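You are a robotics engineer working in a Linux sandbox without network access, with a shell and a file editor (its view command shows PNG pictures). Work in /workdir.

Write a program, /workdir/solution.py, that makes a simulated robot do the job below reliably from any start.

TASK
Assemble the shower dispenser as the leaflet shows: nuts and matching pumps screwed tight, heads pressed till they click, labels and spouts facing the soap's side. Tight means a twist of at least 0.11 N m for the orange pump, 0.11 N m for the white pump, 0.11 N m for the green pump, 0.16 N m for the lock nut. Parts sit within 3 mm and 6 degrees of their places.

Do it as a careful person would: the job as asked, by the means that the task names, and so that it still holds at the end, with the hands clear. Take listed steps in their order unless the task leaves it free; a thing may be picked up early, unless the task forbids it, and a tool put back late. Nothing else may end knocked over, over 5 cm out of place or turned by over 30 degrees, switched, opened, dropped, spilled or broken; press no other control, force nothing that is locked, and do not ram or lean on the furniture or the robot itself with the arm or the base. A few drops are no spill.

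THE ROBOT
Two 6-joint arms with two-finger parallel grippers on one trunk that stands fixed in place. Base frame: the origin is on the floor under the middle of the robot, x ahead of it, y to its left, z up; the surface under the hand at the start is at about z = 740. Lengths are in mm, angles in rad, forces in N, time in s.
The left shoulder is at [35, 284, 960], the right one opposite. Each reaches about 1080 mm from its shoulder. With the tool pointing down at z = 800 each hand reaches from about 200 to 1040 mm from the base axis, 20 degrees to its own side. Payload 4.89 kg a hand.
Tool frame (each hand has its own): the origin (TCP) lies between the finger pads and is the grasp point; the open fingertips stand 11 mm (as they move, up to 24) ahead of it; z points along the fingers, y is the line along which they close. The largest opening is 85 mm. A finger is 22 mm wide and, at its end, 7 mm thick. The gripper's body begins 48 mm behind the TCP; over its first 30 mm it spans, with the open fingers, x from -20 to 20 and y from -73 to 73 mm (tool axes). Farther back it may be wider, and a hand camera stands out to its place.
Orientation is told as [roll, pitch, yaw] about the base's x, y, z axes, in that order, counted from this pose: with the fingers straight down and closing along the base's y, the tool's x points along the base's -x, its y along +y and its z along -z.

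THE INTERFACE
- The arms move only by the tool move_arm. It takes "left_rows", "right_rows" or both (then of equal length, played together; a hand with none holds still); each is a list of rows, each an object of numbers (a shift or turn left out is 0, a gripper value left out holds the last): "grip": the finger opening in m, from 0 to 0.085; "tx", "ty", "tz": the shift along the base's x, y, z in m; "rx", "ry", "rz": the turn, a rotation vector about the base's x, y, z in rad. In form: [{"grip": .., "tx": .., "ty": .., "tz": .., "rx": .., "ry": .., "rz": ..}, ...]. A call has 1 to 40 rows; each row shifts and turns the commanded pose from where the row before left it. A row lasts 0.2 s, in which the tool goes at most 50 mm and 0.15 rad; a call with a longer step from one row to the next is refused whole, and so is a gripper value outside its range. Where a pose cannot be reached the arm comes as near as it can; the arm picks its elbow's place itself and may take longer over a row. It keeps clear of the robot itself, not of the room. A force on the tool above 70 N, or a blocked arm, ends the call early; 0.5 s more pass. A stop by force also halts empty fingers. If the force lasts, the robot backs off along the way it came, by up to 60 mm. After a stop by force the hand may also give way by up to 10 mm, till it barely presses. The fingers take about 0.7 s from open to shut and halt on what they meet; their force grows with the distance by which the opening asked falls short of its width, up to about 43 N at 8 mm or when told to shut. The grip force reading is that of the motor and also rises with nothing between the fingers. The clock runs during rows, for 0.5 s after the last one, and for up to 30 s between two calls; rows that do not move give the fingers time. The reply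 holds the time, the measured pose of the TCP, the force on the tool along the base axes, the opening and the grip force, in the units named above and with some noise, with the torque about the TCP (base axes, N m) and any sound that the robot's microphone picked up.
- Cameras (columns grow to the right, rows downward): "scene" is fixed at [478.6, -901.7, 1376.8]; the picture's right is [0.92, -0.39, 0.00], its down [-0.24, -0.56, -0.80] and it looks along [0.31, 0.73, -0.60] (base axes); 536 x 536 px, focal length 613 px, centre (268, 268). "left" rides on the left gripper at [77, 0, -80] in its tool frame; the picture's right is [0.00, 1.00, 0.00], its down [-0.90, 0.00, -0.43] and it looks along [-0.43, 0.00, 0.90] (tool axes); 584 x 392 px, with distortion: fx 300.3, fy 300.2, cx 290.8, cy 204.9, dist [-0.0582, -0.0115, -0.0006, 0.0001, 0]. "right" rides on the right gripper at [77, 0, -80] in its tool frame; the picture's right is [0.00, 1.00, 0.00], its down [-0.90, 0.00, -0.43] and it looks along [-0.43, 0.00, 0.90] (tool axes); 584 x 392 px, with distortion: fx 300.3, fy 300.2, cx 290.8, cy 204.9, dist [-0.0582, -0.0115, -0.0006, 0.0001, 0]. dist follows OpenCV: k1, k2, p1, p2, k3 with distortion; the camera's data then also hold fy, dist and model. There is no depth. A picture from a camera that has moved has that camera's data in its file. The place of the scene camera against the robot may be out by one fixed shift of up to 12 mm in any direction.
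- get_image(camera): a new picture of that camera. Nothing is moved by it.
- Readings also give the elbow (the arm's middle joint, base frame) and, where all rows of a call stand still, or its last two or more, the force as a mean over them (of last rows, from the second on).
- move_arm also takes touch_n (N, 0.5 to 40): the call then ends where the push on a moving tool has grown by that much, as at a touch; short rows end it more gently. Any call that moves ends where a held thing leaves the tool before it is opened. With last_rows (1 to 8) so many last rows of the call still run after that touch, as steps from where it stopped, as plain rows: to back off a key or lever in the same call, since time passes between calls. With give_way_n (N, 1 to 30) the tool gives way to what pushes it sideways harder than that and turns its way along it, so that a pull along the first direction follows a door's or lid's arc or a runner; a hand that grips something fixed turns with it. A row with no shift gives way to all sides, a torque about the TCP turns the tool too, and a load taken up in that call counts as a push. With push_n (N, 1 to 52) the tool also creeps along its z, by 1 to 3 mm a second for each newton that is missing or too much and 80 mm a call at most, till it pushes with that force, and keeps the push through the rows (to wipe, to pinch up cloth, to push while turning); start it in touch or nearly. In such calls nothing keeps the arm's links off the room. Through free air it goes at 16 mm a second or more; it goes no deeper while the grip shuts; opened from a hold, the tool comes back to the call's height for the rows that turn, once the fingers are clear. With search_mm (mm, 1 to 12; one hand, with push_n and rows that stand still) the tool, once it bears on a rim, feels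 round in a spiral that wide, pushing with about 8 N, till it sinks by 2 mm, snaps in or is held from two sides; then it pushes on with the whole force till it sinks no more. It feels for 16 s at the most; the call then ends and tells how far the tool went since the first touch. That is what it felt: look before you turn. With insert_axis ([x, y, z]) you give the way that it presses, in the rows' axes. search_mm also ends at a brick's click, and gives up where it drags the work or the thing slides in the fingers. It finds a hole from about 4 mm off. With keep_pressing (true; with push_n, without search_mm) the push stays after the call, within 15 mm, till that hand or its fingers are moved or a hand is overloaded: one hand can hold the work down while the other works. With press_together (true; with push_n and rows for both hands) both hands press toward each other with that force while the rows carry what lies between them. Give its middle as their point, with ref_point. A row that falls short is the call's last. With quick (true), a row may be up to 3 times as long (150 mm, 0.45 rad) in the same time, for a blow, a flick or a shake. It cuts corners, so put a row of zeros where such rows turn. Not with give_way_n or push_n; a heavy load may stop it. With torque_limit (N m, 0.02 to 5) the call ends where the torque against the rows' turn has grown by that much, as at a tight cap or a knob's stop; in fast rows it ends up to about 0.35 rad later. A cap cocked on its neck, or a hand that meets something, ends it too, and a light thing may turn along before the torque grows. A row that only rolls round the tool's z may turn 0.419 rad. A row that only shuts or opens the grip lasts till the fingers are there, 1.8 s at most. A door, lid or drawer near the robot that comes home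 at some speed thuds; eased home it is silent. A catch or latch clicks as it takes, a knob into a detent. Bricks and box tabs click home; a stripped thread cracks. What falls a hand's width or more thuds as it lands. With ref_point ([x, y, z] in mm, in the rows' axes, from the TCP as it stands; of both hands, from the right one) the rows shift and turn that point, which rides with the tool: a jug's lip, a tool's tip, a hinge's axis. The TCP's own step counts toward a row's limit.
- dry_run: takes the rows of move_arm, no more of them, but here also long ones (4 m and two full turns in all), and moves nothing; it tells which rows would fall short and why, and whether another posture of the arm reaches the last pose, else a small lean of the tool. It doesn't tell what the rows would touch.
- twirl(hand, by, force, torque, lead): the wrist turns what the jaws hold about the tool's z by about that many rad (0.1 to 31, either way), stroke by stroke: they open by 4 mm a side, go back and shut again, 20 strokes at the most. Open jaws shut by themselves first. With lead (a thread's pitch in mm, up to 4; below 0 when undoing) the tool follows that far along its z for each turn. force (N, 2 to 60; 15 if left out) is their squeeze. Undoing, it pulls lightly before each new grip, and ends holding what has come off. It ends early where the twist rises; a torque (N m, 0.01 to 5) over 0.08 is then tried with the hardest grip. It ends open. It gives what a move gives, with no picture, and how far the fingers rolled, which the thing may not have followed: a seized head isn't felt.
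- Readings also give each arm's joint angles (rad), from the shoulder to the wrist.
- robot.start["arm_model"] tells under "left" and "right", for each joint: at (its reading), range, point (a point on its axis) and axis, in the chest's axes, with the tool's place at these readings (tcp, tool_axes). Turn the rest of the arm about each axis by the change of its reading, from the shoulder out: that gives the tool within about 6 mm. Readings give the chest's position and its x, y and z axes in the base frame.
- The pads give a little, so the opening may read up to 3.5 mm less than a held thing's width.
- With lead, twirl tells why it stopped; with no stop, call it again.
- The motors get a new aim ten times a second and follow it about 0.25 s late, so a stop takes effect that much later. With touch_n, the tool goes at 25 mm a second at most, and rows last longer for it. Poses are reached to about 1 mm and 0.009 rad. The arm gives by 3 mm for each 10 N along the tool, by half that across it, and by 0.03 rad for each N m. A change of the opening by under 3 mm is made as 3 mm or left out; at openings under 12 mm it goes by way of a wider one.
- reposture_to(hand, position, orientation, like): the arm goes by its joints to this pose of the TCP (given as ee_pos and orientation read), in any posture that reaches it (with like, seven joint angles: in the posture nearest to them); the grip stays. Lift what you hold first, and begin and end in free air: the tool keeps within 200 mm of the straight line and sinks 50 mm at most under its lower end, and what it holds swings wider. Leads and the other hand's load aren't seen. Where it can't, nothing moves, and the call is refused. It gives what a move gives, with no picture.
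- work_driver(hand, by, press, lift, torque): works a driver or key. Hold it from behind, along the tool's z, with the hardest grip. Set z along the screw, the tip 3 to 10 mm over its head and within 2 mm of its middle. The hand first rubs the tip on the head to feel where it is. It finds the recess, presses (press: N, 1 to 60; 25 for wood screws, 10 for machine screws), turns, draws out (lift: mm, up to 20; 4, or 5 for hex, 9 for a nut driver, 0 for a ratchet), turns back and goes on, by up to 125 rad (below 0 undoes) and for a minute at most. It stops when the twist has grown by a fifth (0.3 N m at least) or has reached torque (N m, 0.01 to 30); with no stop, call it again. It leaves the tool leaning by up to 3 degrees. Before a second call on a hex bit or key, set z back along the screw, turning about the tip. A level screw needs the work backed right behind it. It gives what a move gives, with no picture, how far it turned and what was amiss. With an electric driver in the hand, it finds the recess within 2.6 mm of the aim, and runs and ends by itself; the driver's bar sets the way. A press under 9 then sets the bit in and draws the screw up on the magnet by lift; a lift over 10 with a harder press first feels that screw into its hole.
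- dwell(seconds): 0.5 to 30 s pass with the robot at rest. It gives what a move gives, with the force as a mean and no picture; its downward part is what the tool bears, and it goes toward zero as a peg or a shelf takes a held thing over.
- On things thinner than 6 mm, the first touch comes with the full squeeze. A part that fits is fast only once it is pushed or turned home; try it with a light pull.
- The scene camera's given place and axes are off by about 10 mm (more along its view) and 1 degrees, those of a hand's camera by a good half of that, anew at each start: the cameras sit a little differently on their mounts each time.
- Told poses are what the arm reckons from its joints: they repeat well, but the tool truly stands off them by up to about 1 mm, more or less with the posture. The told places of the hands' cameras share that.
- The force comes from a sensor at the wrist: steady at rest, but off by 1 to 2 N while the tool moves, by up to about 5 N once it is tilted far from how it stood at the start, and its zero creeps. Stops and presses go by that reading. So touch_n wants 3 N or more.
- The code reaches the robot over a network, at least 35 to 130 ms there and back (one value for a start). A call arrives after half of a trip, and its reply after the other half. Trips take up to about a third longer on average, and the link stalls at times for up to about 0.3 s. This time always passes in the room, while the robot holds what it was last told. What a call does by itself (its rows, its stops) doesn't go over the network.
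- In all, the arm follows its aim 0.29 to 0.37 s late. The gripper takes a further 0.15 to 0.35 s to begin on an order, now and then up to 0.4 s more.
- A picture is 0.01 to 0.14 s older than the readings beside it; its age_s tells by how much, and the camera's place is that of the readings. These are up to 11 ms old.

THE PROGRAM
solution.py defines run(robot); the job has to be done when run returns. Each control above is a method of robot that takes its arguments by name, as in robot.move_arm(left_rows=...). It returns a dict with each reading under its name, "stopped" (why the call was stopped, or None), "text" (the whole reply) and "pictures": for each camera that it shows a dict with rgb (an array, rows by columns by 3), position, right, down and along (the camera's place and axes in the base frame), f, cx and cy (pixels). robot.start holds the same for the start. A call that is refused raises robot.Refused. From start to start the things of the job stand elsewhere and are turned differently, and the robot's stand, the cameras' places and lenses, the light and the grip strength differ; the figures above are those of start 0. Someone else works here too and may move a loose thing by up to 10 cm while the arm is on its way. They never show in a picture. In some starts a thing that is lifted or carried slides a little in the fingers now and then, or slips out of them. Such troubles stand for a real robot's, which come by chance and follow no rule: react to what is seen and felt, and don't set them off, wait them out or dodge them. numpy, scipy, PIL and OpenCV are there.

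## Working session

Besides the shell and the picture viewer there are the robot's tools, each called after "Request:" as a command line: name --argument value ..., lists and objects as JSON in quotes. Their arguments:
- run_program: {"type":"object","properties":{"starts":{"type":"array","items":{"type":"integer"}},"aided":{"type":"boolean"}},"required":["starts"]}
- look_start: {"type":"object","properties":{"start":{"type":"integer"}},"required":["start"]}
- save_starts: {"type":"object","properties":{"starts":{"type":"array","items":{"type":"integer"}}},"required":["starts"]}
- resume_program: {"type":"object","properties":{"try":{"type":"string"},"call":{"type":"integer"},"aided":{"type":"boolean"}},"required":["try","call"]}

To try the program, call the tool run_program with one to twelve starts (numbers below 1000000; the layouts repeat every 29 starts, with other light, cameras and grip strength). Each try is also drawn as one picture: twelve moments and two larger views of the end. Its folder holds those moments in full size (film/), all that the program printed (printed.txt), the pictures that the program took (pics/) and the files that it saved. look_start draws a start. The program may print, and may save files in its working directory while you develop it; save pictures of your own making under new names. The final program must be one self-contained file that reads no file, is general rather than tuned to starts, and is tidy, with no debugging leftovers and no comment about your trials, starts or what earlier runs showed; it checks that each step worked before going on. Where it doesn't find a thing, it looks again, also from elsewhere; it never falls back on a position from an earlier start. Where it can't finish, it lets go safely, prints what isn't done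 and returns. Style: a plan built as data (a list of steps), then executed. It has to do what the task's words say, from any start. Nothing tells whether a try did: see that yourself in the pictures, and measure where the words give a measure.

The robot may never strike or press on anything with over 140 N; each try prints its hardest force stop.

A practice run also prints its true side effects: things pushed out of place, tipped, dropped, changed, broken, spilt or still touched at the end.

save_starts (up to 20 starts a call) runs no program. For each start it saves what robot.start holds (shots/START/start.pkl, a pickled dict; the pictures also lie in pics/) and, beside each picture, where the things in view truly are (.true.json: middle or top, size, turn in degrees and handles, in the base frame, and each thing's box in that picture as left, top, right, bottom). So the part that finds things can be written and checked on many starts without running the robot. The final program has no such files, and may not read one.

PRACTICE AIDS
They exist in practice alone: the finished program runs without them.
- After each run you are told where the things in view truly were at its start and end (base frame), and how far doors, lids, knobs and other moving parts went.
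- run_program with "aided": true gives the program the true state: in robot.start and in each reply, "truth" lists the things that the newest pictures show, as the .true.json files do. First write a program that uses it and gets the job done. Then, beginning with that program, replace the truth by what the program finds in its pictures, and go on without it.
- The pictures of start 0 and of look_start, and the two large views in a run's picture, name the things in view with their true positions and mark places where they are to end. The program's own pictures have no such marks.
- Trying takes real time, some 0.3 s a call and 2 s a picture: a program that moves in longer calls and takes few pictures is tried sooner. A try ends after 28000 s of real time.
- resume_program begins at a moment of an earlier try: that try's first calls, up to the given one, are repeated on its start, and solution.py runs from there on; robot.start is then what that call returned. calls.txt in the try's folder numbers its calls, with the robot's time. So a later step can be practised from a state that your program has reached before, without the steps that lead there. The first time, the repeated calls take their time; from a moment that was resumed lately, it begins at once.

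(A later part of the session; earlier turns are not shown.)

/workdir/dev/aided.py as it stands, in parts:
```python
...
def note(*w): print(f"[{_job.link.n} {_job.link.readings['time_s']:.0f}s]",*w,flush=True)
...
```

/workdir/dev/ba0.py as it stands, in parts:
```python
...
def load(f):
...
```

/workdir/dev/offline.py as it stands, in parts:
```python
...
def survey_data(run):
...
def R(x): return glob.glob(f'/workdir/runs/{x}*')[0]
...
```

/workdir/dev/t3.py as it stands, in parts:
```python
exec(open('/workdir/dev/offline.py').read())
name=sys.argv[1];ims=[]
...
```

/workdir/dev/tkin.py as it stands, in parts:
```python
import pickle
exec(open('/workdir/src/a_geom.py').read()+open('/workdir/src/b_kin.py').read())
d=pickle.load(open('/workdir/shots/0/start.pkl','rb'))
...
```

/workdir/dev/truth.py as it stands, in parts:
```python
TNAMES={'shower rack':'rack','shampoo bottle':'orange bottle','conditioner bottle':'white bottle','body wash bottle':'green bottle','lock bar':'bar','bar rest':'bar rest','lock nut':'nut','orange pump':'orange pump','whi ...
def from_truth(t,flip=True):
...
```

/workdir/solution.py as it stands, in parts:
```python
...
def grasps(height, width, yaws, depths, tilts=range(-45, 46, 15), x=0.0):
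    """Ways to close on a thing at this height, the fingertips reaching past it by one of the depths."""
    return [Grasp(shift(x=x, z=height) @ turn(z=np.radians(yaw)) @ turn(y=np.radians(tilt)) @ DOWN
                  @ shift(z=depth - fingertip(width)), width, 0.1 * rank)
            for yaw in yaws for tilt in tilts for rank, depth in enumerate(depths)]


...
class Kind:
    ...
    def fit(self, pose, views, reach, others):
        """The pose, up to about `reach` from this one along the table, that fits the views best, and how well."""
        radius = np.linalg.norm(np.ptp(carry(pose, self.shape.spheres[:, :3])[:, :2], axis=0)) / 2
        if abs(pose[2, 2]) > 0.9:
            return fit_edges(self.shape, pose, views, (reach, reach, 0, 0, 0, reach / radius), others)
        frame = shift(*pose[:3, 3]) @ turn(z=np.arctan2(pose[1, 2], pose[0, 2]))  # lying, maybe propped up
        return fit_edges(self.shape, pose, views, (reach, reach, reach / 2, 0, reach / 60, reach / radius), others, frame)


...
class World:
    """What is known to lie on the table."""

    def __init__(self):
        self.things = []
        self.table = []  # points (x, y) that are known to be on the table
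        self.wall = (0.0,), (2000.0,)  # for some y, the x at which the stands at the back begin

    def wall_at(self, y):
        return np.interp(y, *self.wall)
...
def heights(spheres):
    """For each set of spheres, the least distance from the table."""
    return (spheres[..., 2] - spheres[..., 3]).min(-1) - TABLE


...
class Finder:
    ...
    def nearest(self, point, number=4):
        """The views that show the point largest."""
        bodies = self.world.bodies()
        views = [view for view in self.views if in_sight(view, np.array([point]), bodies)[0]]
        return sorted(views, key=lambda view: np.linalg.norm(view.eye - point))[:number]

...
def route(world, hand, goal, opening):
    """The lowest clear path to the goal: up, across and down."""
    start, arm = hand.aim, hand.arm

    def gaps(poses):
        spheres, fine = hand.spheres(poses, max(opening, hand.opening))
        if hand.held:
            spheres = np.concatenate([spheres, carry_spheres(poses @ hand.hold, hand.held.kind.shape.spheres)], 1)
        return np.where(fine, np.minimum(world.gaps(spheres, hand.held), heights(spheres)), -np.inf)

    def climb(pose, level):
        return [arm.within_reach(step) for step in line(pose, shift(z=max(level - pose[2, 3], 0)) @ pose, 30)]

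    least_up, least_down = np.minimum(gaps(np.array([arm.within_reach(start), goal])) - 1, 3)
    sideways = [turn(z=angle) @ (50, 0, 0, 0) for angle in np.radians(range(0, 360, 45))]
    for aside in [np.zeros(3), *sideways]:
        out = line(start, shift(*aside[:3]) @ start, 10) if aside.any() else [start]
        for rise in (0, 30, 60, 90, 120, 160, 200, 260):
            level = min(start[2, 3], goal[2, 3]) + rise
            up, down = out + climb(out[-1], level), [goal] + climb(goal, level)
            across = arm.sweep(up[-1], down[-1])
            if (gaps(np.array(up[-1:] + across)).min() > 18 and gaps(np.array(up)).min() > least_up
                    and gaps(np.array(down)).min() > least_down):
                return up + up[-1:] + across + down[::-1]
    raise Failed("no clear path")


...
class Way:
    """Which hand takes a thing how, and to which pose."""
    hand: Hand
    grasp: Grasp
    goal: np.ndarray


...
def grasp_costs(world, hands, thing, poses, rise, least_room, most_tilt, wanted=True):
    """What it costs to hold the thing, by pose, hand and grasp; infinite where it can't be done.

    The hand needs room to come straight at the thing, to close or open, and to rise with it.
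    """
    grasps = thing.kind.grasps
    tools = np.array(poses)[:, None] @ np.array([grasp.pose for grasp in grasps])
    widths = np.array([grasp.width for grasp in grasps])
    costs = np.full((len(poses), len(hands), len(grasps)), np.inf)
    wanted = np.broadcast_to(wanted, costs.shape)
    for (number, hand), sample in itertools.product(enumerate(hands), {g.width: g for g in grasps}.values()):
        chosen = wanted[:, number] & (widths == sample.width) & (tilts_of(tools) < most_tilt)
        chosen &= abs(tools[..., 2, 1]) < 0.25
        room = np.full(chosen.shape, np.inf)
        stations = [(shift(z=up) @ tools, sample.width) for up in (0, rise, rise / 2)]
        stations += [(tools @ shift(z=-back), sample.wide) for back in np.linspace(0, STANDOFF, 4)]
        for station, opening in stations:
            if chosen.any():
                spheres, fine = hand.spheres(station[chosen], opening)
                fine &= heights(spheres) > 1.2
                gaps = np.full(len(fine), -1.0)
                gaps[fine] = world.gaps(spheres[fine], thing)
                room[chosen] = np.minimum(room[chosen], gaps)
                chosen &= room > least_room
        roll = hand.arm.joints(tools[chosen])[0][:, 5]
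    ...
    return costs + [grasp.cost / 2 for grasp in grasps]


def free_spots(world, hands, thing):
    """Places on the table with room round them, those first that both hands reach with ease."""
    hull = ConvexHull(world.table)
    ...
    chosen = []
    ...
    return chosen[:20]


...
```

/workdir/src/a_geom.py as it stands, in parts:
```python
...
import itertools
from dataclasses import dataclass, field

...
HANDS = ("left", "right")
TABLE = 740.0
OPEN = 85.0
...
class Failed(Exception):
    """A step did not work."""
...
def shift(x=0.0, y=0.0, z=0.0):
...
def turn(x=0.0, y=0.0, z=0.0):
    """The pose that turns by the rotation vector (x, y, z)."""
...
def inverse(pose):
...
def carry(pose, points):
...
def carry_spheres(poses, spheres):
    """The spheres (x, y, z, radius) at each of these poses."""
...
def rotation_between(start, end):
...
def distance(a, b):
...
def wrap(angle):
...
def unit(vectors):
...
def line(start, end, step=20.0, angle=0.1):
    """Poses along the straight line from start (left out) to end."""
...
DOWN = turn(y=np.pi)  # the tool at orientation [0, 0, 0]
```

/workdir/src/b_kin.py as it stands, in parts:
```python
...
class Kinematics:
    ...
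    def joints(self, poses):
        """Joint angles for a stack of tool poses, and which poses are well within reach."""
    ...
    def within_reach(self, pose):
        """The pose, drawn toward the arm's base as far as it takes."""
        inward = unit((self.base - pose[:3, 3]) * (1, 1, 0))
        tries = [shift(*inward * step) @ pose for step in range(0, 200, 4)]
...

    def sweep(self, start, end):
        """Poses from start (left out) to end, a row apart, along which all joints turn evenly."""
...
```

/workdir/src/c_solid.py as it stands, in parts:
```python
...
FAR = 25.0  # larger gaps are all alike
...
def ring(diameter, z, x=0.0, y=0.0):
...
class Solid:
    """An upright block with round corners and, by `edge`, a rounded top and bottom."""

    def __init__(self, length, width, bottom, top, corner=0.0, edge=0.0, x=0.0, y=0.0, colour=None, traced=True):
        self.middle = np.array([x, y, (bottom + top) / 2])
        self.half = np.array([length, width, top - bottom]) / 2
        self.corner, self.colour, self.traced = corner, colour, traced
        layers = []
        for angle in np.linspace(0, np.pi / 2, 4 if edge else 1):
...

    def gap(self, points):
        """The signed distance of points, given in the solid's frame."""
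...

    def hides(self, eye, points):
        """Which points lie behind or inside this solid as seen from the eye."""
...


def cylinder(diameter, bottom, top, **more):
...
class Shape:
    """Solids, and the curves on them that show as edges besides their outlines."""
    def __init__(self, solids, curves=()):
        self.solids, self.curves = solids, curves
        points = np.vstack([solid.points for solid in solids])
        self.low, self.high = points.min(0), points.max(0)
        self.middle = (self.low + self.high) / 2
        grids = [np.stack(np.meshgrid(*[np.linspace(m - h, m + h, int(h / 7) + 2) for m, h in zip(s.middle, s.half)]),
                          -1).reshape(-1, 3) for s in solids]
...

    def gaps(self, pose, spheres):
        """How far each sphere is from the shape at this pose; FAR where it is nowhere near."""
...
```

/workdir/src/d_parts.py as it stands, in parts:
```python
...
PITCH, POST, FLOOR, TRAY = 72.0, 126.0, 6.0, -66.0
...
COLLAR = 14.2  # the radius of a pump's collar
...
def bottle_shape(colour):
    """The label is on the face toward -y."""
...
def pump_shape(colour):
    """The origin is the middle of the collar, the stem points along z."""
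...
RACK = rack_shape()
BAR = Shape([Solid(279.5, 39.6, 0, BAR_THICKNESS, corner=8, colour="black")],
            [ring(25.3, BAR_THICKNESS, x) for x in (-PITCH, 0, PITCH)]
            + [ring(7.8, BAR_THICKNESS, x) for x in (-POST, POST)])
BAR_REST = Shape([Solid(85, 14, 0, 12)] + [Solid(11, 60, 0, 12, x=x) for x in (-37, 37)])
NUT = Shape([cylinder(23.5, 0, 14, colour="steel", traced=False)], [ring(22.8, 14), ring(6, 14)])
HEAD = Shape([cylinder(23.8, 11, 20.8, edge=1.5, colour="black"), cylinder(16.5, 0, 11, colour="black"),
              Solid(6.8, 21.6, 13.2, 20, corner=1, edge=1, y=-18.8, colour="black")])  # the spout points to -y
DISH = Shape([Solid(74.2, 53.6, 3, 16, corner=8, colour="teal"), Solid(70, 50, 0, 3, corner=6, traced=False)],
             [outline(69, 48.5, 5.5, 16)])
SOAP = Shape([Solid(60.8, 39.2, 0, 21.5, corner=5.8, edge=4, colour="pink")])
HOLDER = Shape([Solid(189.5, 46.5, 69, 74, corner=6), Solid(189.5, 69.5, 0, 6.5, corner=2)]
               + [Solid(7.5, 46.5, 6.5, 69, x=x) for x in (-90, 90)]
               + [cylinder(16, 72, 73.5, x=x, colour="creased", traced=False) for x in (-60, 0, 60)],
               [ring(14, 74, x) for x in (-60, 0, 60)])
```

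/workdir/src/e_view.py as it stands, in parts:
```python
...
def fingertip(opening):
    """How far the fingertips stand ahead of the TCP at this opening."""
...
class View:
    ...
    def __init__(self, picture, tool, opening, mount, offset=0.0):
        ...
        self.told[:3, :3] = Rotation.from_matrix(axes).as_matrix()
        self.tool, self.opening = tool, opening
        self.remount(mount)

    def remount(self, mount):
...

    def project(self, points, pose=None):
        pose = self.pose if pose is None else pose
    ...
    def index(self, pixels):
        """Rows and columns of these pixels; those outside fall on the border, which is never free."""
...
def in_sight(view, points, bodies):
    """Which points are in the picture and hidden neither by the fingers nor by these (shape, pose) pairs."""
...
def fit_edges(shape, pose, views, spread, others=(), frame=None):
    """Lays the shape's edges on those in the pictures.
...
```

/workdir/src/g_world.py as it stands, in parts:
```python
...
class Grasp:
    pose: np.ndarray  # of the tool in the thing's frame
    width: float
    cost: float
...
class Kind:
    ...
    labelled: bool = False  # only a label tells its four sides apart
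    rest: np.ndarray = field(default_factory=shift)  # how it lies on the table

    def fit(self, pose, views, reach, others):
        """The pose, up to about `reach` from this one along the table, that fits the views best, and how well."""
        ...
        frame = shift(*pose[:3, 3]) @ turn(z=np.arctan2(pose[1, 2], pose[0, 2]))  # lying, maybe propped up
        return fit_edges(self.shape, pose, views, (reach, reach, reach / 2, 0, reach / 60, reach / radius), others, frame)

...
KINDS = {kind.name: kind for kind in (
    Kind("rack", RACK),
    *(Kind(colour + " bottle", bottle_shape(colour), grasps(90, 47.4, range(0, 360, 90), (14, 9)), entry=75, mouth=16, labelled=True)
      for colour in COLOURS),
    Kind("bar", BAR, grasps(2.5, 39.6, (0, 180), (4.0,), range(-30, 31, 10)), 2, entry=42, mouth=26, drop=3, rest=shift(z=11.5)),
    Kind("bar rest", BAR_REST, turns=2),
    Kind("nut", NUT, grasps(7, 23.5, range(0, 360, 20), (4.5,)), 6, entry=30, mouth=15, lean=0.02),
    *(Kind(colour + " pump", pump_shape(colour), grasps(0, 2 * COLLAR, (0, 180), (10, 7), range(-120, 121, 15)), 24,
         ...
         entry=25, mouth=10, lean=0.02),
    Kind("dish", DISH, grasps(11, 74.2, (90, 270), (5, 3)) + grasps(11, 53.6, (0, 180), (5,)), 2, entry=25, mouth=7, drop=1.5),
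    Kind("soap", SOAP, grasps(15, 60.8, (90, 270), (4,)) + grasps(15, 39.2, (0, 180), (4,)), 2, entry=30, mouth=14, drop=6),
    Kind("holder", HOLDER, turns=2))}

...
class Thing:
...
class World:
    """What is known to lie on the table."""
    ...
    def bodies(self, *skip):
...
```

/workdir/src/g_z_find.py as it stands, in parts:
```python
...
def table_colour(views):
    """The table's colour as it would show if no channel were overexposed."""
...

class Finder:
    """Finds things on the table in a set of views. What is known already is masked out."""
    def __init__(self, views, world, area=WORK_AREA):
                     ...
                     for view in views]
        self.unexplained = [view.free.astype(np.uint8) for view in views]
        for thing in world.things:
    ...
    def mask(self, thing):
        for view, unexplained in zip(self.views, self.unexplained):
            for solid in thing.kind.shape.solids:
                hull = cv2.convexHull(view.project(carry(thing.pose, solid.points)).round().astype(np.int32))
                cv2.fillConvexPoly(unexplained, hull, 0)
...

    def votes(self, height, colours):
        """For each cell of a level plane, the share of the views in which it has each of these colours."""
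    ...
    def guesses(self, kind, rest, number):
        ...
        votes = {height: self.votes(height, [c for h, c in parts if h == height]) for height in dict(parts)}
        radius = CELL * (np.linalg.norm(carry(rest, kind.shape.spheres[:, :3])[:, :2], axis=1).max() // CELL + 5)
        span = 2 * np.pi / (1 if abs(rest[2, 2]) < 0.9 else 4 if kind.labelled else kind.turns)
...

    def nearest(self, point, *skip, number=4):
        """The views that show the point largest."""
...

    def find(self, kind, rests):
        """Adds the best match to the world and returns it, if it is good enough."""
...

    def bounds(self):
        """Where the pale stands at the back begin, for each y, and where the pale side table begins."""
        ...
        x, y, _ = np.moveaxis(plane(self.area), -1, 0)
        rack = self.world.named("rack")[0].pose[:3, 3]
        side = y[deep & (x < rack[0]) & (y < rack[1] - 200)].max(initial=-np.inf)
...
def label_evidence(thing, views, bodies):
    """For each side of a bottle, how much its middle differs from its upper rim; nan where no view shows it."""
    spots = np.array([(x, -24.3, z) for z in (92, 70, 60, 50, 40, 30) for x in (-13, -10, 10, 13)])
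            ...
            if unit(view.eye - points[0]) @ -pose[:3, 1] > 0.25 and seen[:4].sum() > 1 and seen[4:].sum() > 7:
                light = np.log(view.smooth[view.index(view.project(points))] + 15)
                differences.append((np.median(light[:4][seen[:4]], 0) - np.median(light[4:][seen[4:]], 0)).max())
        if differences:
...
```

View /workdir/pics/m.png

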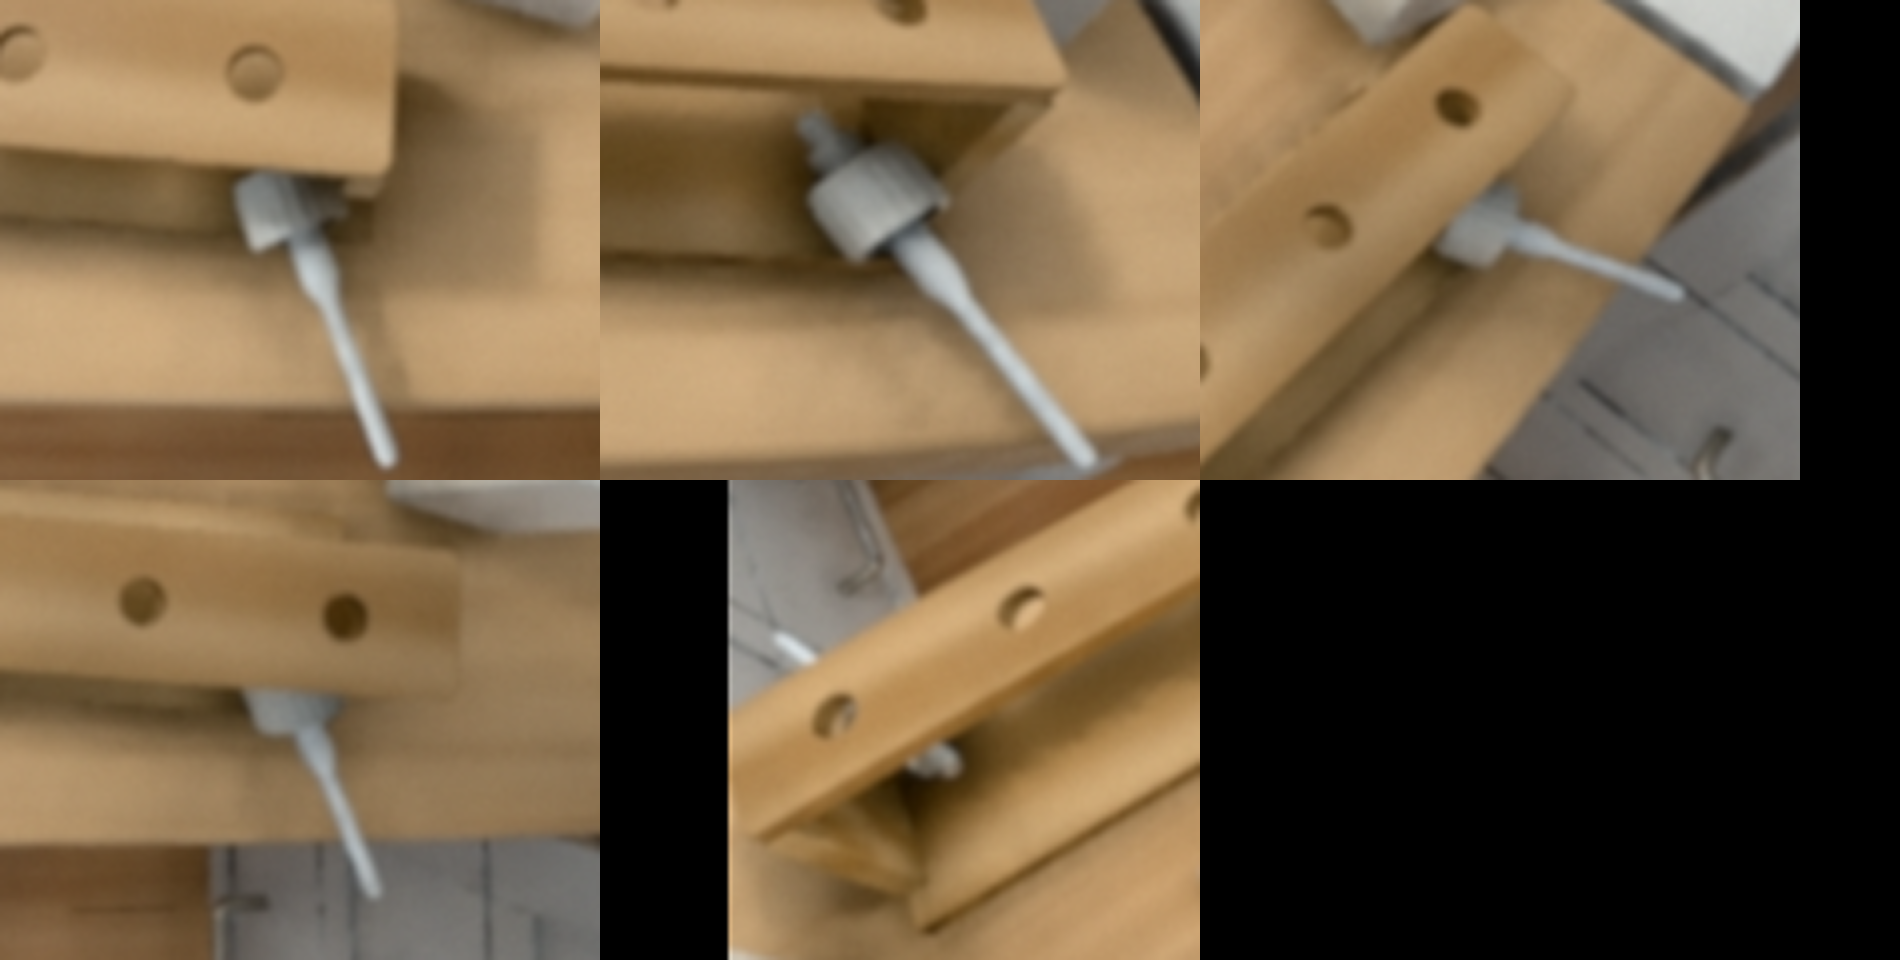

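```bash
cd /workdir; export OMP_NUM_THREADS=1 OPENBLAS_NUM_THREADS=1; python - <<'E'
p='src/g_z_find.py';s=open(p).read()
s=s.replace('''            for solid in thing.kind.shape.solids:
                hull''','''            for solid in (solid for solid in thing.kind.shape.solids if not solid.blends):
                hull''')
a=s.index('    def find(self');b=s.index('    def bounds')
s=s[:a]+'''    def match(self, kind, rests):
        """The share of edges found for the best match of this kind, and its pose."""
        guesses = sorted((guess for rest in rests for guess in self.guesses(kind, rest, 6)), key=lambda g: -g[0])
        best, result = 0.0, (0.0, None)
        for score, pose in guesses:
            if score > max(0.1, 0.6 * guesses[0][0]) and result[0] < 0.88:
                pose, share = kind.fit(pose, self.nearest(carry(pose, kind.shape.middle)), 5.0, self.world.bodies())
                note("  guess", kind.name, pose[:3, 3].round(), round(score, 2), round(share, 2))
                if share + score / 2 > best:
                    best, result = share + score / 2, (share, pose)
        return result

    def find(self, things, fallen=False):
        """Puts these things into the world where they show, the clearest first. Returns those not found."""
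        missing = list(things)
        for doubt in (0.0, 0.15):
            for thing in list(missing):
                kind = thing.kind
                share, pose = self.match(kind, [kind.rest, *kind.falls] if fallen else [kind.rest])
                if share > kind.clear - doubt:
                    thing.pose = pose
                    self.world.things.append(thing)
                    self.mask(thing)
                    missing.remove(thing)
        return missing

'''+s[b:]
open(p,'w').write(s)
p='src/c_solid.py';s=open(p).read()
s=s.replace("colour=None, traced=True):","colour=None, traced=True,\n                 blends=False):").replace("        self.corner, self.colour, self.traced = corner, colour, traced\n","        self.corner, self.colour = corner, colour\n        self.traced = traced  # its outline shows as an edge\n        self.blends = blends  # it looks like the table, and things may lie on it\n")
open(p,'w').write(s)
p='src/d_parts.py';s=open(p).read()
s=s.replace("Solid(189.5, 69.5, 0, 6.5, corner=2)]","Solid(189.5, 69.5, 0, 6.5, corner=2, blends=True)]")
open(p,'w').write(s)
p='src/g_world.py';s=open(p).read()
s=s.replace("    rest: np.ndarray = field","    clear: float = 0.7  # the share of its edges that shows in most light\n    falls: tuple = ()  # how else it may lie after a fall\n    rest: np.ndarray = field")
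s=s.replace("(reach, reach, reach / 2, 0,","(reach, reach, 0.8 * reach, 0,")
s=s.replace('Kind("holder", HOLDER, turns=2)','Kind("holder", HOLDER, turns=2, clear=0.58)').replace("mouth=7, drop=1.5)","mouth=7, drop=1.5, clear=0.62)").replace("mouth=15, lean=0.02)","mouth=15, lean=0.02, clear=0.8)")
s=s.replace("    pose: np.ndarray\n    seat","    pose: np.ndarray = None\n    seat")
open(p,'w').write(s)
E
cat > dev/tfind.py <<'E'
exec(open('/workdir/dev/offline.py').read())
for r in sys.argv[1:]:
    t0=time.time();V,T=survey_data(R(r));W=World();log=[]
    if os.environ.get('V'): note=print
    for h in HANDS:
        vs=[v for v in V if v.hand==h];w=table_colour(vs)
        for v in vs: v.wood=w
    F=Finder(V,W);out=[];weak=[]
    miss=F.find([Thing(KINDS[n]) for n in ['rack','bar']]);W.wall,W.side=F.bounds()
    miss+=F.find([Thing(KINDS[n]) for n in ['orange bottle','green bottle','white bottle','dish','soap','holder','head','head','head','orange pump','green pump','nut','nut','white pump']])
    out+=[t.kind.name+' MISSING' for t in miss]
    for t in W.things:
        k=t.kind;n=k.name
        if 'bottle' in n:
            e=label_evidence(t,V,W.bodies(t))
            if np.sort(np.nan_to_num(e,nan=0.5))[-1]<1 or np.sort(np.nan_to_num(e,nan=0))[-2]>0.5: out.append(n[0]+str(e))
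            t.pose=t.pose@turn(z=np.pi/2*np.argmax(np.nan_to_num(e,nan=0.8)))
        c=[x for q in T for f in (0,1) for x in [from_truth(q,f)] if x and x.kind is k]
        sh=k.fit(t.pose,F.nearest(t.middle,t),1,W.bodies(t))[1]
        if sh<k.clear: weak.append(f'{n} {sh:.2f}')
        if 'pump' in n:
            q=[q for q in T if q['name']==n][0];d=np.linalg.norm(t.middle-q['centre'])
            if d>3.5: out.append(f'{n} off {d:.1f}')
            continue
        g=min(c,key=lambda x:distance(x.pose,t.pose));a=np.linalg.norm(rotation_between(g.pose,t.pose));a=abs(wrap(a*k.turns))/k.turns
        if distance(g.pose,t.pose)>3 or (a>0.08 and n!='nut'): out.append(f'{n} off {distance(g.pose,t.pose):.1f} {a:.2f}')
        if 'bottle' in n and a>1: t.pose=g.pose
    print(r[4:],f'{time.time()-t0:.0f}s',out,weak,flush=True)
    pickle.dump(dict(things=[(t.kind.name,t.pose,None) for t in W.things],wall=W.wall,table=[t.pose[:2,3] for t in W.things]),open(R(r)+'/world.pkl','wb'))
E
cat > dev/all.sh <<'E'
#!/bin/bash
# usage: all.sh script ; runs it on all survey folders, two at a time
export OMP_NUM_THREADS=1 OPENBLAS_NUM_THREADS=1; cd /workdir
L=($(ls runs | grep -E '^0(19|20|21)_' | sort -t t -k3 -n))
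python $1 ${L[@]:0:15} > /tmp/a.txt 2>&1 & python $1 ${L[@]:15} > /tmp/b.txt 2>&1; wait; cat /tmp/a.txt /tmp/b.txt
E
chmod +x dev/all.sh; dev/all.sh dev/tfind.py
```

```text
start87 29s [] []
start88 24s [] []
start89 23s ['o[ nan 0.12 0.16  nan]'] []
start90 25s [] []
start91 25s [] []
start92 25s [] []
start93 26s [] []
start94 27s [] []
start95 25s [] []
start96 28s ['g[0.98 0.02 0.11 0.27]'] []
start97 28s ['o[0.14  nan 0.15 0.19]'] []
start98 30s ['w[0.05 0.18 0.07  nan]'] []
start99 29s ['g[1.   0.07 0.24 0.11]', 'w[ nan 0.1  0.12  nan]'] []
start100 32s [] []
start101 34s ['g[0.93 0.05 0.09 0.07]'] []
start102 31s ['w[ nan  nan 0.01 0.  ]'] ['white bottle 0.60']
start103 24s [] []
start104 24s [] []
start105 25s ['g[0.07  nan 0.08 0.18]', 'w[0.06 0.07 0.04  nan]'] []
start106 25s [] []
start107 24s [] []
start108 26s [] []
start109 27s [] []
start110 26s [] []
start111 31s [] []
start112 28s ['o[ nan 0.06 0.12 0.51]'] []
start113 32s ['o[0.38 0.29 0.93 1.62]'] []
start114 29s [] []
start115 32s [] []
```

```bash
cd /workdir; python - <<'E'
import pickle
s=pickle.load(open('shots/5/start.pkl','rb'));print([k for k in s]);print(s['text'][:300])
E
grep -h "twirl" runs/015_start0/printed.txt runs/017_start0/printed.txt | cut -c1-330 | head -12
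```

```text
['stopped', 'text', 'time_s', 'left_ee_pos', 'left_orientation', 'left_wrist_force', 'left_moment', 'left_gripper_width', 'left_gripper_force', 'left_joint angles', 'left_elbow', 'right_ee_pos', 'right_orientation', 'right_wrist_force', 'right_moment', 'right_gripper_width', 'right_gripper_force', 'right_joint angles', 'right_elbow', 'chest position', 'chest axes', 'pictures', 'arm_model']
time_s: 0.0
left_ee_pos: [569.2, 215.7, 1042.1]
left_orientation: [0.0, 0.0, -0.002]
left_wrist_force: [0.0, 0.0, 0.0]
left_moment: [0.0, 0.0, 0.0]
left_gripper_width: 85.1
left_gripper_force: 0.0
left_joint angles: [0.134, 0.124, 0.0, 1.7, 1.822, 1.571, 0.134]
left_elbow: [111.0, 405.9, 1381.9]
rig
[134 492s] twirl {'hand': 'right', 'by': 31, 'force': 15, 'torque': 0.22, 'lead': 1.0} 
[135 554s] twirl {'hand': 'right', 'by': 31, 'force': 15, 'torque': 0.22, 'lead': 1.0} 
[136 588s] twirl {'hand': 'right', 'by': 31, 'force': 15, 'torque': 0.22, 'lead': 1.0} 
[180 691s] twirl {'hand': 'right', 'by': 6, 'force': 15, 'torque': 0.16, 'lead': 3.0} -> [812.7, -99.9, 896.4] [-0.002, -0.005, 0.422] 42.3 {'fingers rolled': 6.004, 'strokes': 4}
[182 721s] twirl {'hand': 'right', 'by': 6, 'force': 15, 'torque': 0.16, 'lead': 3.0} -> [811.6, -100.3, 893.7] [-0.005, -0.007, 0.703] 42.3 {'fingers rolled': 6.004, 'strokes': 4}
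[184 742s] twirl {'hand': 'right', 'by': 6, 'force': 15, 'torque': 0.16, 'lead': 3.0} -> [810.9, -100.5, 890.8] [0.007, 0.002, -2.159] 43.1 {'fingers rolled': 6.004, 'strokes': 3}
[186 771s] twirl {'hand': 'right', 'by': 6, 'force': 15, 'torque': 0.16, 'lead': 3.0} -> [811.1, -100.5, 888.5] [-0.002, -0.003, -1.871] 42.0 {'fingers rolled': 6.004, 'strokes': 3}
[188 794s] twirl {'hand': 'right', 'by': 6, 'force': 15, 'torque': 0.16, 'lead': 3.0} -> [811.1, -100.2, 888.2] [-0.004, 0.0, 0.712] 42.0 {'fingers rolled': 0.14, 'strokes': 2, 'stopped': 'the twist at the wrist rose to the torque asked for'}
```

```bash
cd /workdir; cp -r src src_old1; python - <<'E'
p='src/b_kin.py';s=open(p).read()
s=s.replace('''        """The pose, drawn toward the arm's base as far as it takes."""
        inward''','''        """The pose, rolled back and drawn toward the arm's base as far as it takes."""
        roll = self.joints(pose)[0][0, 5]
        pose = pose @ turn(z=np.clip(roll, 0.02 - self.roll_limit, self.roll_limit - 0.02) - roll)
        inward''')
open(p,'w').write(s)

p='src/c_solid.py';s=open(p).read()
s=s.replace('''    def hides(self''','''    def samples(self):
        """Points that fill the solid evenly."""
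        axes = [np.linspace(-half, half, int(half / 7) + 2) for half in self.half]
        grid = np.stack(np.meshgrid(*axes), -1).reshape(-1, 3)
        return self.middle + grid - unit(grid * (1, 1, 0)) * self.gap(self.middle + grid).clip(0)[:, None]

    def hides(self''')
a=s.index('        grids = [np.stack');b=s.index('    def gaps(self, pose')
s=s[:a]+'''        self.points = np.vstack([solid.samples() for solid in solids])
        self.spheres = np.pad(self.points, ((0, 0), (0, 1)))

'''+s[b:]
s=s.replace('''        points = np.vstack([solid.points for solid in solids])
        self.low, self.high = points.min(0), points.max(0)
''','''        corners = np.vstack([solid.points for solid in solids])
        self.low, self.high = corners.min(0), corners.max(0)
''')
open(p,'w').write(s)

p='src/e_view.py';s=open(p).read()
s=s.replace('''        self.tool, self.opening = tool, opening
''','''        self.tool, self.opening = tool, opening
        self.wood = None  # the table's colour in this camera
''')
s=s.replace('''    def project(self, points, pose=None):''','''    def cover(self, solids, pose):
        """The pixels that these solids take up, with a margin."""
        covered = np.zeros(self.free.shape, np.uint8)
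        for solid in solids:
            cv2.fillConvexPoly(covered, cv2.convexHull(self.project(carry(pose, solid.points)).round().astype(np.int32)), 1)
        return cv2.dilate(covered, np.ones((5, 5), np.uint8)) > 0

    def project(self, points, pose=None):''')
open(p,'w').write(s)

p='src/g_z_find.py';s=open(p).read()
a=s.index('        self.unexplained = [');b=s.index('    def votes')
s=s[:a]+'''        self.unexplained = [view.free.copy() for view in views]
        for thing in world.placed():
            self.mask(thing)

    def mask(self, thing):
        for view, unexplained in zip(self.views, self.unexplained):
            unexplained &= ~view.cover([solid for solid in thing.kind.shape.solids if not solid.blends], thing.pose)

'''+s[b:]
s=s.replace("carry(rest, kind.shape.spheres[:, :3])","carry(rest, kind.shape.points)")
a=s.index('    def nearest');b=s.index('    def match')
s=s[:a]+s[b:]
s=s.replace("pose, share = kind.fit(pose, self.nearest(carry(pose, kind.shape.middle)), 5.0, self.world.bodies())",
"bodies = self.world.bodies()\n                pose, share = kind.fit(pose, nearest(self.views, carry(pose, kind.shape.middle), bodies), 5.0, bodies)")
s=s.replace('''class Finder:''','''def nearest(views, point, bodies):
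    """The few views that show the point largest."""
    views = [view for view in views if in_sight(view, np.array([point]), bodies)[0]]
    return sorted(views, key=lambda view: np.linalg.norm(view.eye - point))[:4]


class Finder:''')
s=s.replace('''"""Puts these things into the world where they show, the clearest first. Returns those not found."""''','''"""Gives these things the poses at which they show, the clearest first."""''')
s=s.replace('''        missing = list(things)
        for doubt in (0.0, 0.15):
            for thing in list(missing):
''','''        for doubt in (0.0, 0.15):
            for thing in [thing for thing in things if thing.pose is None]:
''').replace('''                    self.world.things.append(thing)
                    self.mask(thing)
                    missing.remove(thing)
        return missing
''','''                    self.mask(thing)
''')
s=s.replace("[kind.rest, *kind.falls] if fallen else [kind.rest]","kind.rests if fallen else kind.rests[:1]")
s=s.replace('self.world.named("rack")[0].pose','self.world.rack.pose')
s=s.replace("light = np.log(view.smooth[view.index(view.project(points))] + 15)","light = np.log(view.smooth[view.index(view.project(points))].max(1) + 15)")
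s=s.replace("differences.append((np.median(light[:4][seen[:4]], 0) - np.median(light[4:][seen[4:]], 0)).max())","differences.append(np.median(light[:4][seen[:4]]) - np.median(light[4:][seen[4:]]))")
s=s.replace("how much its middle differs from its upper rim","how much darker its middle is than its upper rim")
open(p,'w').write(s)
E
cat > src/g_world.py <<'E'


# ---------------------------------------------------------------- the things of the job

@dataclass(eq=False)
class Grasp:
    pose: np.ndarray  # of the tool in the thing's frame
    width: float
    cost: float
    seats: bool  # it is firm and exact enough for seating the thing

    @property
    def wide(self):
        return min(self.width + 14, OPEN)

    @property
    def loose(self):
        return min(self.width + 8, OPEN)


def grasps(height, width, yaws, depths, tilts=range(-45, 46, 15), sides=(0,), frame=shift(), seats=True):
    """Ways to close on a thing at this height, the fingertips reaching past it by one of the depths."""
    return [Grasp(frame @ shift(z=height) @ turn(z=np.radians(yaw)) @ shift(x=side) @ turn(y=np.radians(tilt)) @ DOWN
                  @ shift(z=depth - fingertip(width)), width, 0.05 * rank + 0.01 * abs(side) + (not seats), seats)
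            for yaw in yaws for tilt in tilts for side in sides for rank, depth in enumerate(depths)]


@dataclass(eq=False)
class Kind:
    name: str
    shape: Shape
    grasps: list = ()
    rests: tuple = (shift(),)  # how it lies on the table, and how else after a fall
    turns: int = 1  # how many turns about z leave it alike
    labelled: bool = False  # only a label tells its four sides apart
    clear: float = 0.7  # the share of its edges that shows in most light
    entry: float = 0.0  # from how far above its seat it is lowered
    drop: float = 0.0  # how far above its seat it may be let go
    lean: float = 1.4  # how far the tool may lean when it sets it there
    perch: float = 0.0  # how far above its seat it stands till it is screwed or pressed home
    mate: Shape = None  # what it goes onto, in the seat's frame

    def fit(self, pose, views, reach, others):
        """The pose, up to about `reach` from this one along the table, that fits the views best, and how well."""
        radius = np.linalg.norm(np.ptp(carry(pose, self.shape.points)[:, :2], axis=0)) / 2
        if abs(pose[2, 2]) > 0.9:
            return fit_edges(self.shape, pose, views, (reach, reach, 0, 0, 0, reach / radius), others)
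        frame = shift(*pose[:3, 3]) @ turn(z=np.arctan2(pose[1, 2], pose[0, 2]))  # lying, maybe propped up
        return fit_edges(self.shape, pose, views, (reach, reach, 0.8 * reach, 0, reach / 60, reach / radius), others, frame)


COLOURS = ("orange", "white", "green")
LYING = turn(y=np.pi / 2)
QUARTERS = range(0, 360, 90)
FINE_TILTS = range(-40, 41, 8)
PUMP_GRASPS = (grasps(0, 2 * COLLAR, (0, 180), (10, 7), range(-150, 151, 15))
               + grasps(11, 17.8, (90, 270), (3,), range(-15, 16, 15), frame=inverse(LYING), seats=False)
               + grasps(-23, 10, (0, 180), (7,), range(45, 136, 15), seats=False)
               + grasps(-23, 10, (0, 180), (7,), range(-135, -44, 15), seats=False))
KINDS = {kind.name: kind for kind in (
    Kind("rack", RACK, [grasp for x in (-PITCH / 2, PITCH / 2) for grasp in
                        grasps(16, 21.6, (90, 270), (6,), range(-30, 31, 10), frame=shift(x=x))]),
    Kind("holder", HOLDER, turns=2, clear=0.58),
    Kind("bar rest", BAR_REST, turns=2),
    *(Kind(colour + " bottle", bottle_shape(colour), grasps(90, 47.4, QUARTERS, (14, 9)),
           (shift(), shift(z=23.6) @ LYING), labelled=True, entry=75) for colour in COLOURS),
    Kind("bar", BAR, grasps(2.5, 39.6, (0, 180), (4, 1), range(-30, 31, 10)), (shift(z=11.5), shift()),
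         turns=2, entry=42, drop=2.5),
    Kind("nut", NUT, grasps(7, 23.5, range(0, 360, 20), (4.5,)), (shift(), shift(z=11.7) @ LYING),
         turns=6, clear=0.8, entry=25, lean=0.02, perch=6, mate=STUD),
    *(Kind(colour + " pump", pump_shape(colour), PUMP_GRASPS, (shift(z=COLLAR) @ LYING,),
           turns=24, entry=72, perch=14.5, mate=NECK) for colour in COLOURS),
    Kind("head", HEAD, grasps(15, 23.8, [side * yaw for yaw in range(45, 136, 15) for side in (1, -1)], (8,)),
         entry=20, lean=0.02, perch=4.7, mate=STEM),
    Kind("dish", DISH, grasps(13, 74.2, (90, 270), (4.5, 3), FINE_TILTS, (0, -8, 8)) + grasps(11, 53.6, (0, 180), (5,)),
         turns=2, clear=0.62, entry=25, drop=1.5),
    Kind("soap", SOAP, grasps(15, 60.8, (90, 270), (4,), FINE_TILTS, (0, -6, 6)) + grasps(15, 39.2, (0, 180), (4,)),
         turns=2, entry=30, drop=5))}
INVENTORY = ("rack", "bar", "orange bottle", "green bottle", "white bottle", "dish", "soap", "holder",
             "head", "head", "head", "orange pump", "green pump", "nut", "nut", "white pump")
TALLEST, STANDS = 190.0, 275.0  # the heights of the finished dispenser and of the stands behind it


@dataclass(eq=False)
class Thing:
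    kind: Kind
    pose: np.ndarray = None  # None while it is in a hand or lost
    seat: np.ndarray = None  # its pose in the rack's frame, once it is mounted

    @property
    def middle(self):
        return carry(self.pose, self.kind.shape.middle)


@dataclass(eq=False)
class World:
    """What is known to lie on the table."""
    things: list
    table: list = ()  # points (x, y) that are known to be on the table
    wall: tuple = ((0.0,), (2000.0,))  # for some y, the x at which the stands at the back begin
    side: float = -np.inf  # the y at which the side table begins

    @property
    def rack(self):
        return self.named("rack")[0]

    def wall_at(self, y):
        return np.interp(y, *self.wall)

    def named(self, name):
        return [thing for thing in self.things if thing.kind.name == name]

    def placed(self, *skip):
        return [thing for thing in self.things if thing.pose is not None and thing not in skip]

    def loose(self):
        """The parts that lie on the table."""
        return [thing for thing in self.placed(self.rack) if thing.kind.grasps and thing.seat is None]

    def bodies(self, *skip):
        return [(thing.kind.shape, thing.pose) for thing in self.placed(*skip)]

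    def changed(self, without=(), more=()):
        """A world like this one in which to try something out."""
        return replace(self, things=[thing for thing in self.things if thing not in without] + list(more))

    def move_rack(self, pose):
        self.rack.pose = pose
        for thing in self.things:
            if thing.seat is not None:
                thing.pose = pose @ thing.seat

    def gaps(self, spheres, *skip):
        """For each set of spheres, the least distance from the things and the stands."""
        height = spheres[..., 2] - spheres[..., 3] - TABLE
        recess = np.clip(0.15 * (spheres[..., 2] - TABLE), 0, 35)
        gaps = np.maximum(self.wall_at(spheres[..., 1]) + recess - spheres[..., 0] - spheres[..., 3], height - STANDS + 18)
        low = height < TALLEST + FAR
        near = spheres[low]
        gaps[low] = np.min([gaps[low]] + [shape.gaps(pose, near) for shape, pose in self.bodies(*skip)], 0)
        return gaps.min(-1).clip(max=FAR)


def heights(spheres):
    """For each set of spheres, the least distance from the table."""
    return (spheres[..., 2] - spheres[..., 3]).min(-1) - TABLE
E
sed -i 's/from dataclasses import dataclass, field/from dataclasses import dataclass, replace/' src/a_geom.py
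cat >> src/d_parts.py <<'E'

# What nuts, pumps and heads go onto, each in the frame of the part when it is home.
STUD = Shape([cylinder(5.8, 0.5, 14.3)], [ring(5.8, 14.3)])
NECK = Shape([cylinder(22, -16, 4.5)], [ring(16.5, 4.5), ring(22, 4.5)])
STEM = Shape([cylinder(2 * COLLAR, -26.7, -8.9, edge=1), cylinder(13.6, -8.9, -0.8), cylinder(7.5, -0.8, 7.9, edge=1.5)])
E
cat > src/i_plan.py <<'E'


# ---------------------------------------------------------------- choosing paths and grasps

STANDOFF = 65.0  # from how far the fingers go straight at a thing
RISE = 25.0  # how far a thing is lifted straight up


def route(world, hand, goal, opening):
    """The lowest clear path to the goal: up, across and down."""
    start, arm = hand.aim, hand.arm

    def gaps(poses):
        spheres, fine = hand.spheres(poses, max(opening, hand.opening))
        if hand.held:
            spheres = np.concatenate([spheres, carry_spheres(poses @ hand.hold, hand.held.kind.shape.spheres)], 1)
        return np.where(fine, np.minimum(world.gaps(spheres), heights(spheres)), -np.inf)

    def climb(pose, level):
        return [arm.within_reach(step) for step in line(pose, shift(z=max(level - pose[2, 3], 0)) @ pose, 15)]

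    least_up, least_down = np.minimum(gaps(np.array([arm.within_reach(start), goal])) - 1, 3)
    if least_down < -1:
        raise Failed("the hand has no room there")
    sideways = [turn(z=angle)[:3, 0] * 50 for angle in np.radians(range(0, 360, 45))]
    for aside in [np.zeros(3), -50 * start[:3, 2], *sideways]:
        out = line(start, shift(*aside) @ start, 10) if aside.any() else [arm.within_reach(start)]
        for rise in (0, 30, 60, 90, 120, 160, 200, 260):
            level = min(start[2, 3], goal[2, 3]) + rise
            up, down = out + climb(out[-1], level), [goal] + climb(goal, level)
            across = arm.sweep(up[-1], down[-1])
            if (gaps(np.array(up[-1:] + across)).min() > 18 and gaps(np.array(up)).min() > least_up
                    and gaps(np.array(down)).min() > least_down):
                return up + up[-1:] + across + down[::-1]
    raise Failed("no clear path")


@dataclass(eq=False)
class Way:
    """Which hand takes a thing how, and to which pose."""
    hand: Hand
    grasp: Grasp
    goal: np.ndarray


def cheapest(hands, thing, costs, poses):
    """The way that costs least, or None."""
    pose, hand, grasp = np.unravel_index(costs.argmin(), costs.shape)
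    return Way(hands[hand], thing.kind.grasps[grasp], poses[pose]) if np.isfinite(costs.min()) else None


def tilts_of(poses):
    return np.arccos(np.clip(-poses[..., 2, 2], -1, 1))


def alike(kind, pose):
    return np.array([pose @ turn(z=2 * np.pi * step / kind.turns) for step in range(kind.turns)])


def grasp_costs(world, hands, thing, poses, rise, least_room, most_tilt, wanted=True):
    """What it costs to hold the thing, by pose, hand and grasp; infinite where it can't be done.

    The hand needs room to come straight at the thing, to close or open, and to rise with it.
    """
    grasps = thing.kind.grasps
    tools = np.array(poses)[:, None] @ np.array([grasp.pose for grasp in grasps])
    widths = np.array([grasp.width for grasp in grasps])
    costs = np.full((len(poses), len(hands), len(grasps)), np.inf)
    wanted = np.broadcast_to(wanted, costs.shape)
    for (number, hand), sample in itertools.product(enumerate(hands), {g.width: g for g in grasps}.values()):
        chosen = wanted[:, number] & (widths == sample.width) & (tilts_of(tools) < most_tilt)
        chosen &= abs(tools[..., 2, 1]) < 0.3
        room = np.full(chosen.shape, np.inf)
        stations = [(shift(z=up) @ tools, sample.width) for up in (0, rise, rise / 2)]
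        stations += [(tools @ shift(z=-back), sample.wide) for back in np.linspace(0, STANDOFF, 4)]
        for station, opening in stations:
            if chosen.any():
                spheres, fine = hand.spheres(station[chosen], opening)
                fine &= heights(spheres) > 1.2
                gaps = np.full(len(fine), -1.0)
                gaps[fine] = world.gaps(spheres[fine], thing)
                room[chosen] = np.minimum(room[chosen], gaps)
                chosen &= room > least_room
        roll = hand.arm.joints(tools[chosen])[0][:, 5]
        costs[:, number][chosen] = tilts_of(tools[chosen]) ** 2 + 0.01 * roll ** 2 + 1 / (1 + room[chosen])
    return costs + [grasp.cost for grasp in grasps]


def taking_costs(world, hands, thing):
    """The costs of taking the thing from where it lies. Nothing may lie over it."""
    lifted = np.array([shift(z=up) @ thing.pose for up in np.linspace(0, RISE, 6)])
    gaps = world.gaps(carry_spheres(lifted, thing.kind.shape.spheres), thing)
    free = thing.seat is not None or gaps.min() > min(gaps[0] - 2.5, 3)
    return grasp_costs(world, hands, thing, [thing.pose], RISE, 1.5, 1.1, free)


def seating_costs(world, hands, thing, seat):
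    """The costs of setting the thing on each of the poses that are as good as this seat."""
    kind = thing.kind
    poses = shift(z=kind.perch + kind.drop) @ alike(kind, seat)
    return grasp_costs(world, hands, thing, poses, kind.entry, 0.3, kind.lean, [grasp.seats for grasp in kind.grasps])


def upright_way(world, hands, thing):
    """The best way to hold a mounted thing along its axis."""
    poses = alike(thing.kind, thing.pose)
    return cheapest(hands, thing, grasp_costs(world, hands, thing, poses, 0, 0.3, 0.02), poses)


def free_spots(world, hands, thing):
    """Places on the table with room round them, those first that both hands reach with ease."""
    hull = ConvexHull(world.table)
    axes = [np.arange(low, high, 20) for low, high in zip(hull.min_bound, hull.max_bound)]
    spots = np.stack(np.meshgrid(*axes), -1).reshape(-1, 2)
    spots = spots[(spots @ hull.equations[:, :2].T + hull.equations[:, 2]).max(1) < -15]
    radius = thing.kind.shape.high[1] + 20
    room = world.gaps(np.array([[(x, y, TABLE + z, radius) for z in (10, 60)] for x, y in spots]), thing)
    reach = np.max([np.linalg.norm(spots - hand.arm.base[:2], axis=1) for hand in hands], 0)
    chosen = []
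    for spot in spots[room > 0][np.argsort((reach - 4 * room)[room > 0])]:
        if all(np.linalg.norm(spot - other) > 35 for other in chosen):
            chosen.append(spot)
    return chosen[:30]


def stopover(world, hands, thing, taking, onward=None):
    """A way to a free spot on the table from which the thing can be taken on.

    `taking` and `onward` are the costs of each hand and grasp before and after the stopover.
    """
    kind = thing.kind
    rest = kind.rests[-1 if kind.name == "bar" else 0]
    onward = np.zeros(taking.shape) if onward is None else onward
    for spot in free_spots(world, hands, thing) if np.isfinite(taking).any() else ():
        poses = np.array([shift(*spot, TABLE) @ turn(z=np.radians(yaw)) @ rest for yaw in range(0, 360, 30)])
        clear = world.gaps(carry_spheres(poses, kind.shape.spheres), thing) > 15
        wanted = clear[:, None, None] & (np.isfinite(taking) | np.isfinite(onward))
        halting = grasp_costs(world, hands, thing, poses, RISE, 4, 1.1, wanted)
        way = cheapest(hands, thing, taking + halting + (halting + onward).min((1, 2), keepdims=True), poses)
        if way:
            return way
    return None


def fewest(things, enough):
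    """The first smallest set of up to two of these things that is enough, or None."""
    sets = (group for size in range(3) for group in itertools.combinations(things, size))
    return next((list(group) for group in sets if enough(group)), None)


def hinderers(world, thing, point, costs):
    """The loose things round the point that have to go for the costs to be finite; None if that won't help."""
    near = sorted((other for other in world.loose() if other is not thing and np.linalg.norm(other.middle - point) < 200),
                  key=lambda other: np.linalg.norm(other.middle - point))
    if not np.isfinite(costs(world.changed(without=near))).any():
        return None
    return fewest(near, lambda group: np.isfinite(costs(world.changed(without=group))).any())
E
```

```text
(no output)
```

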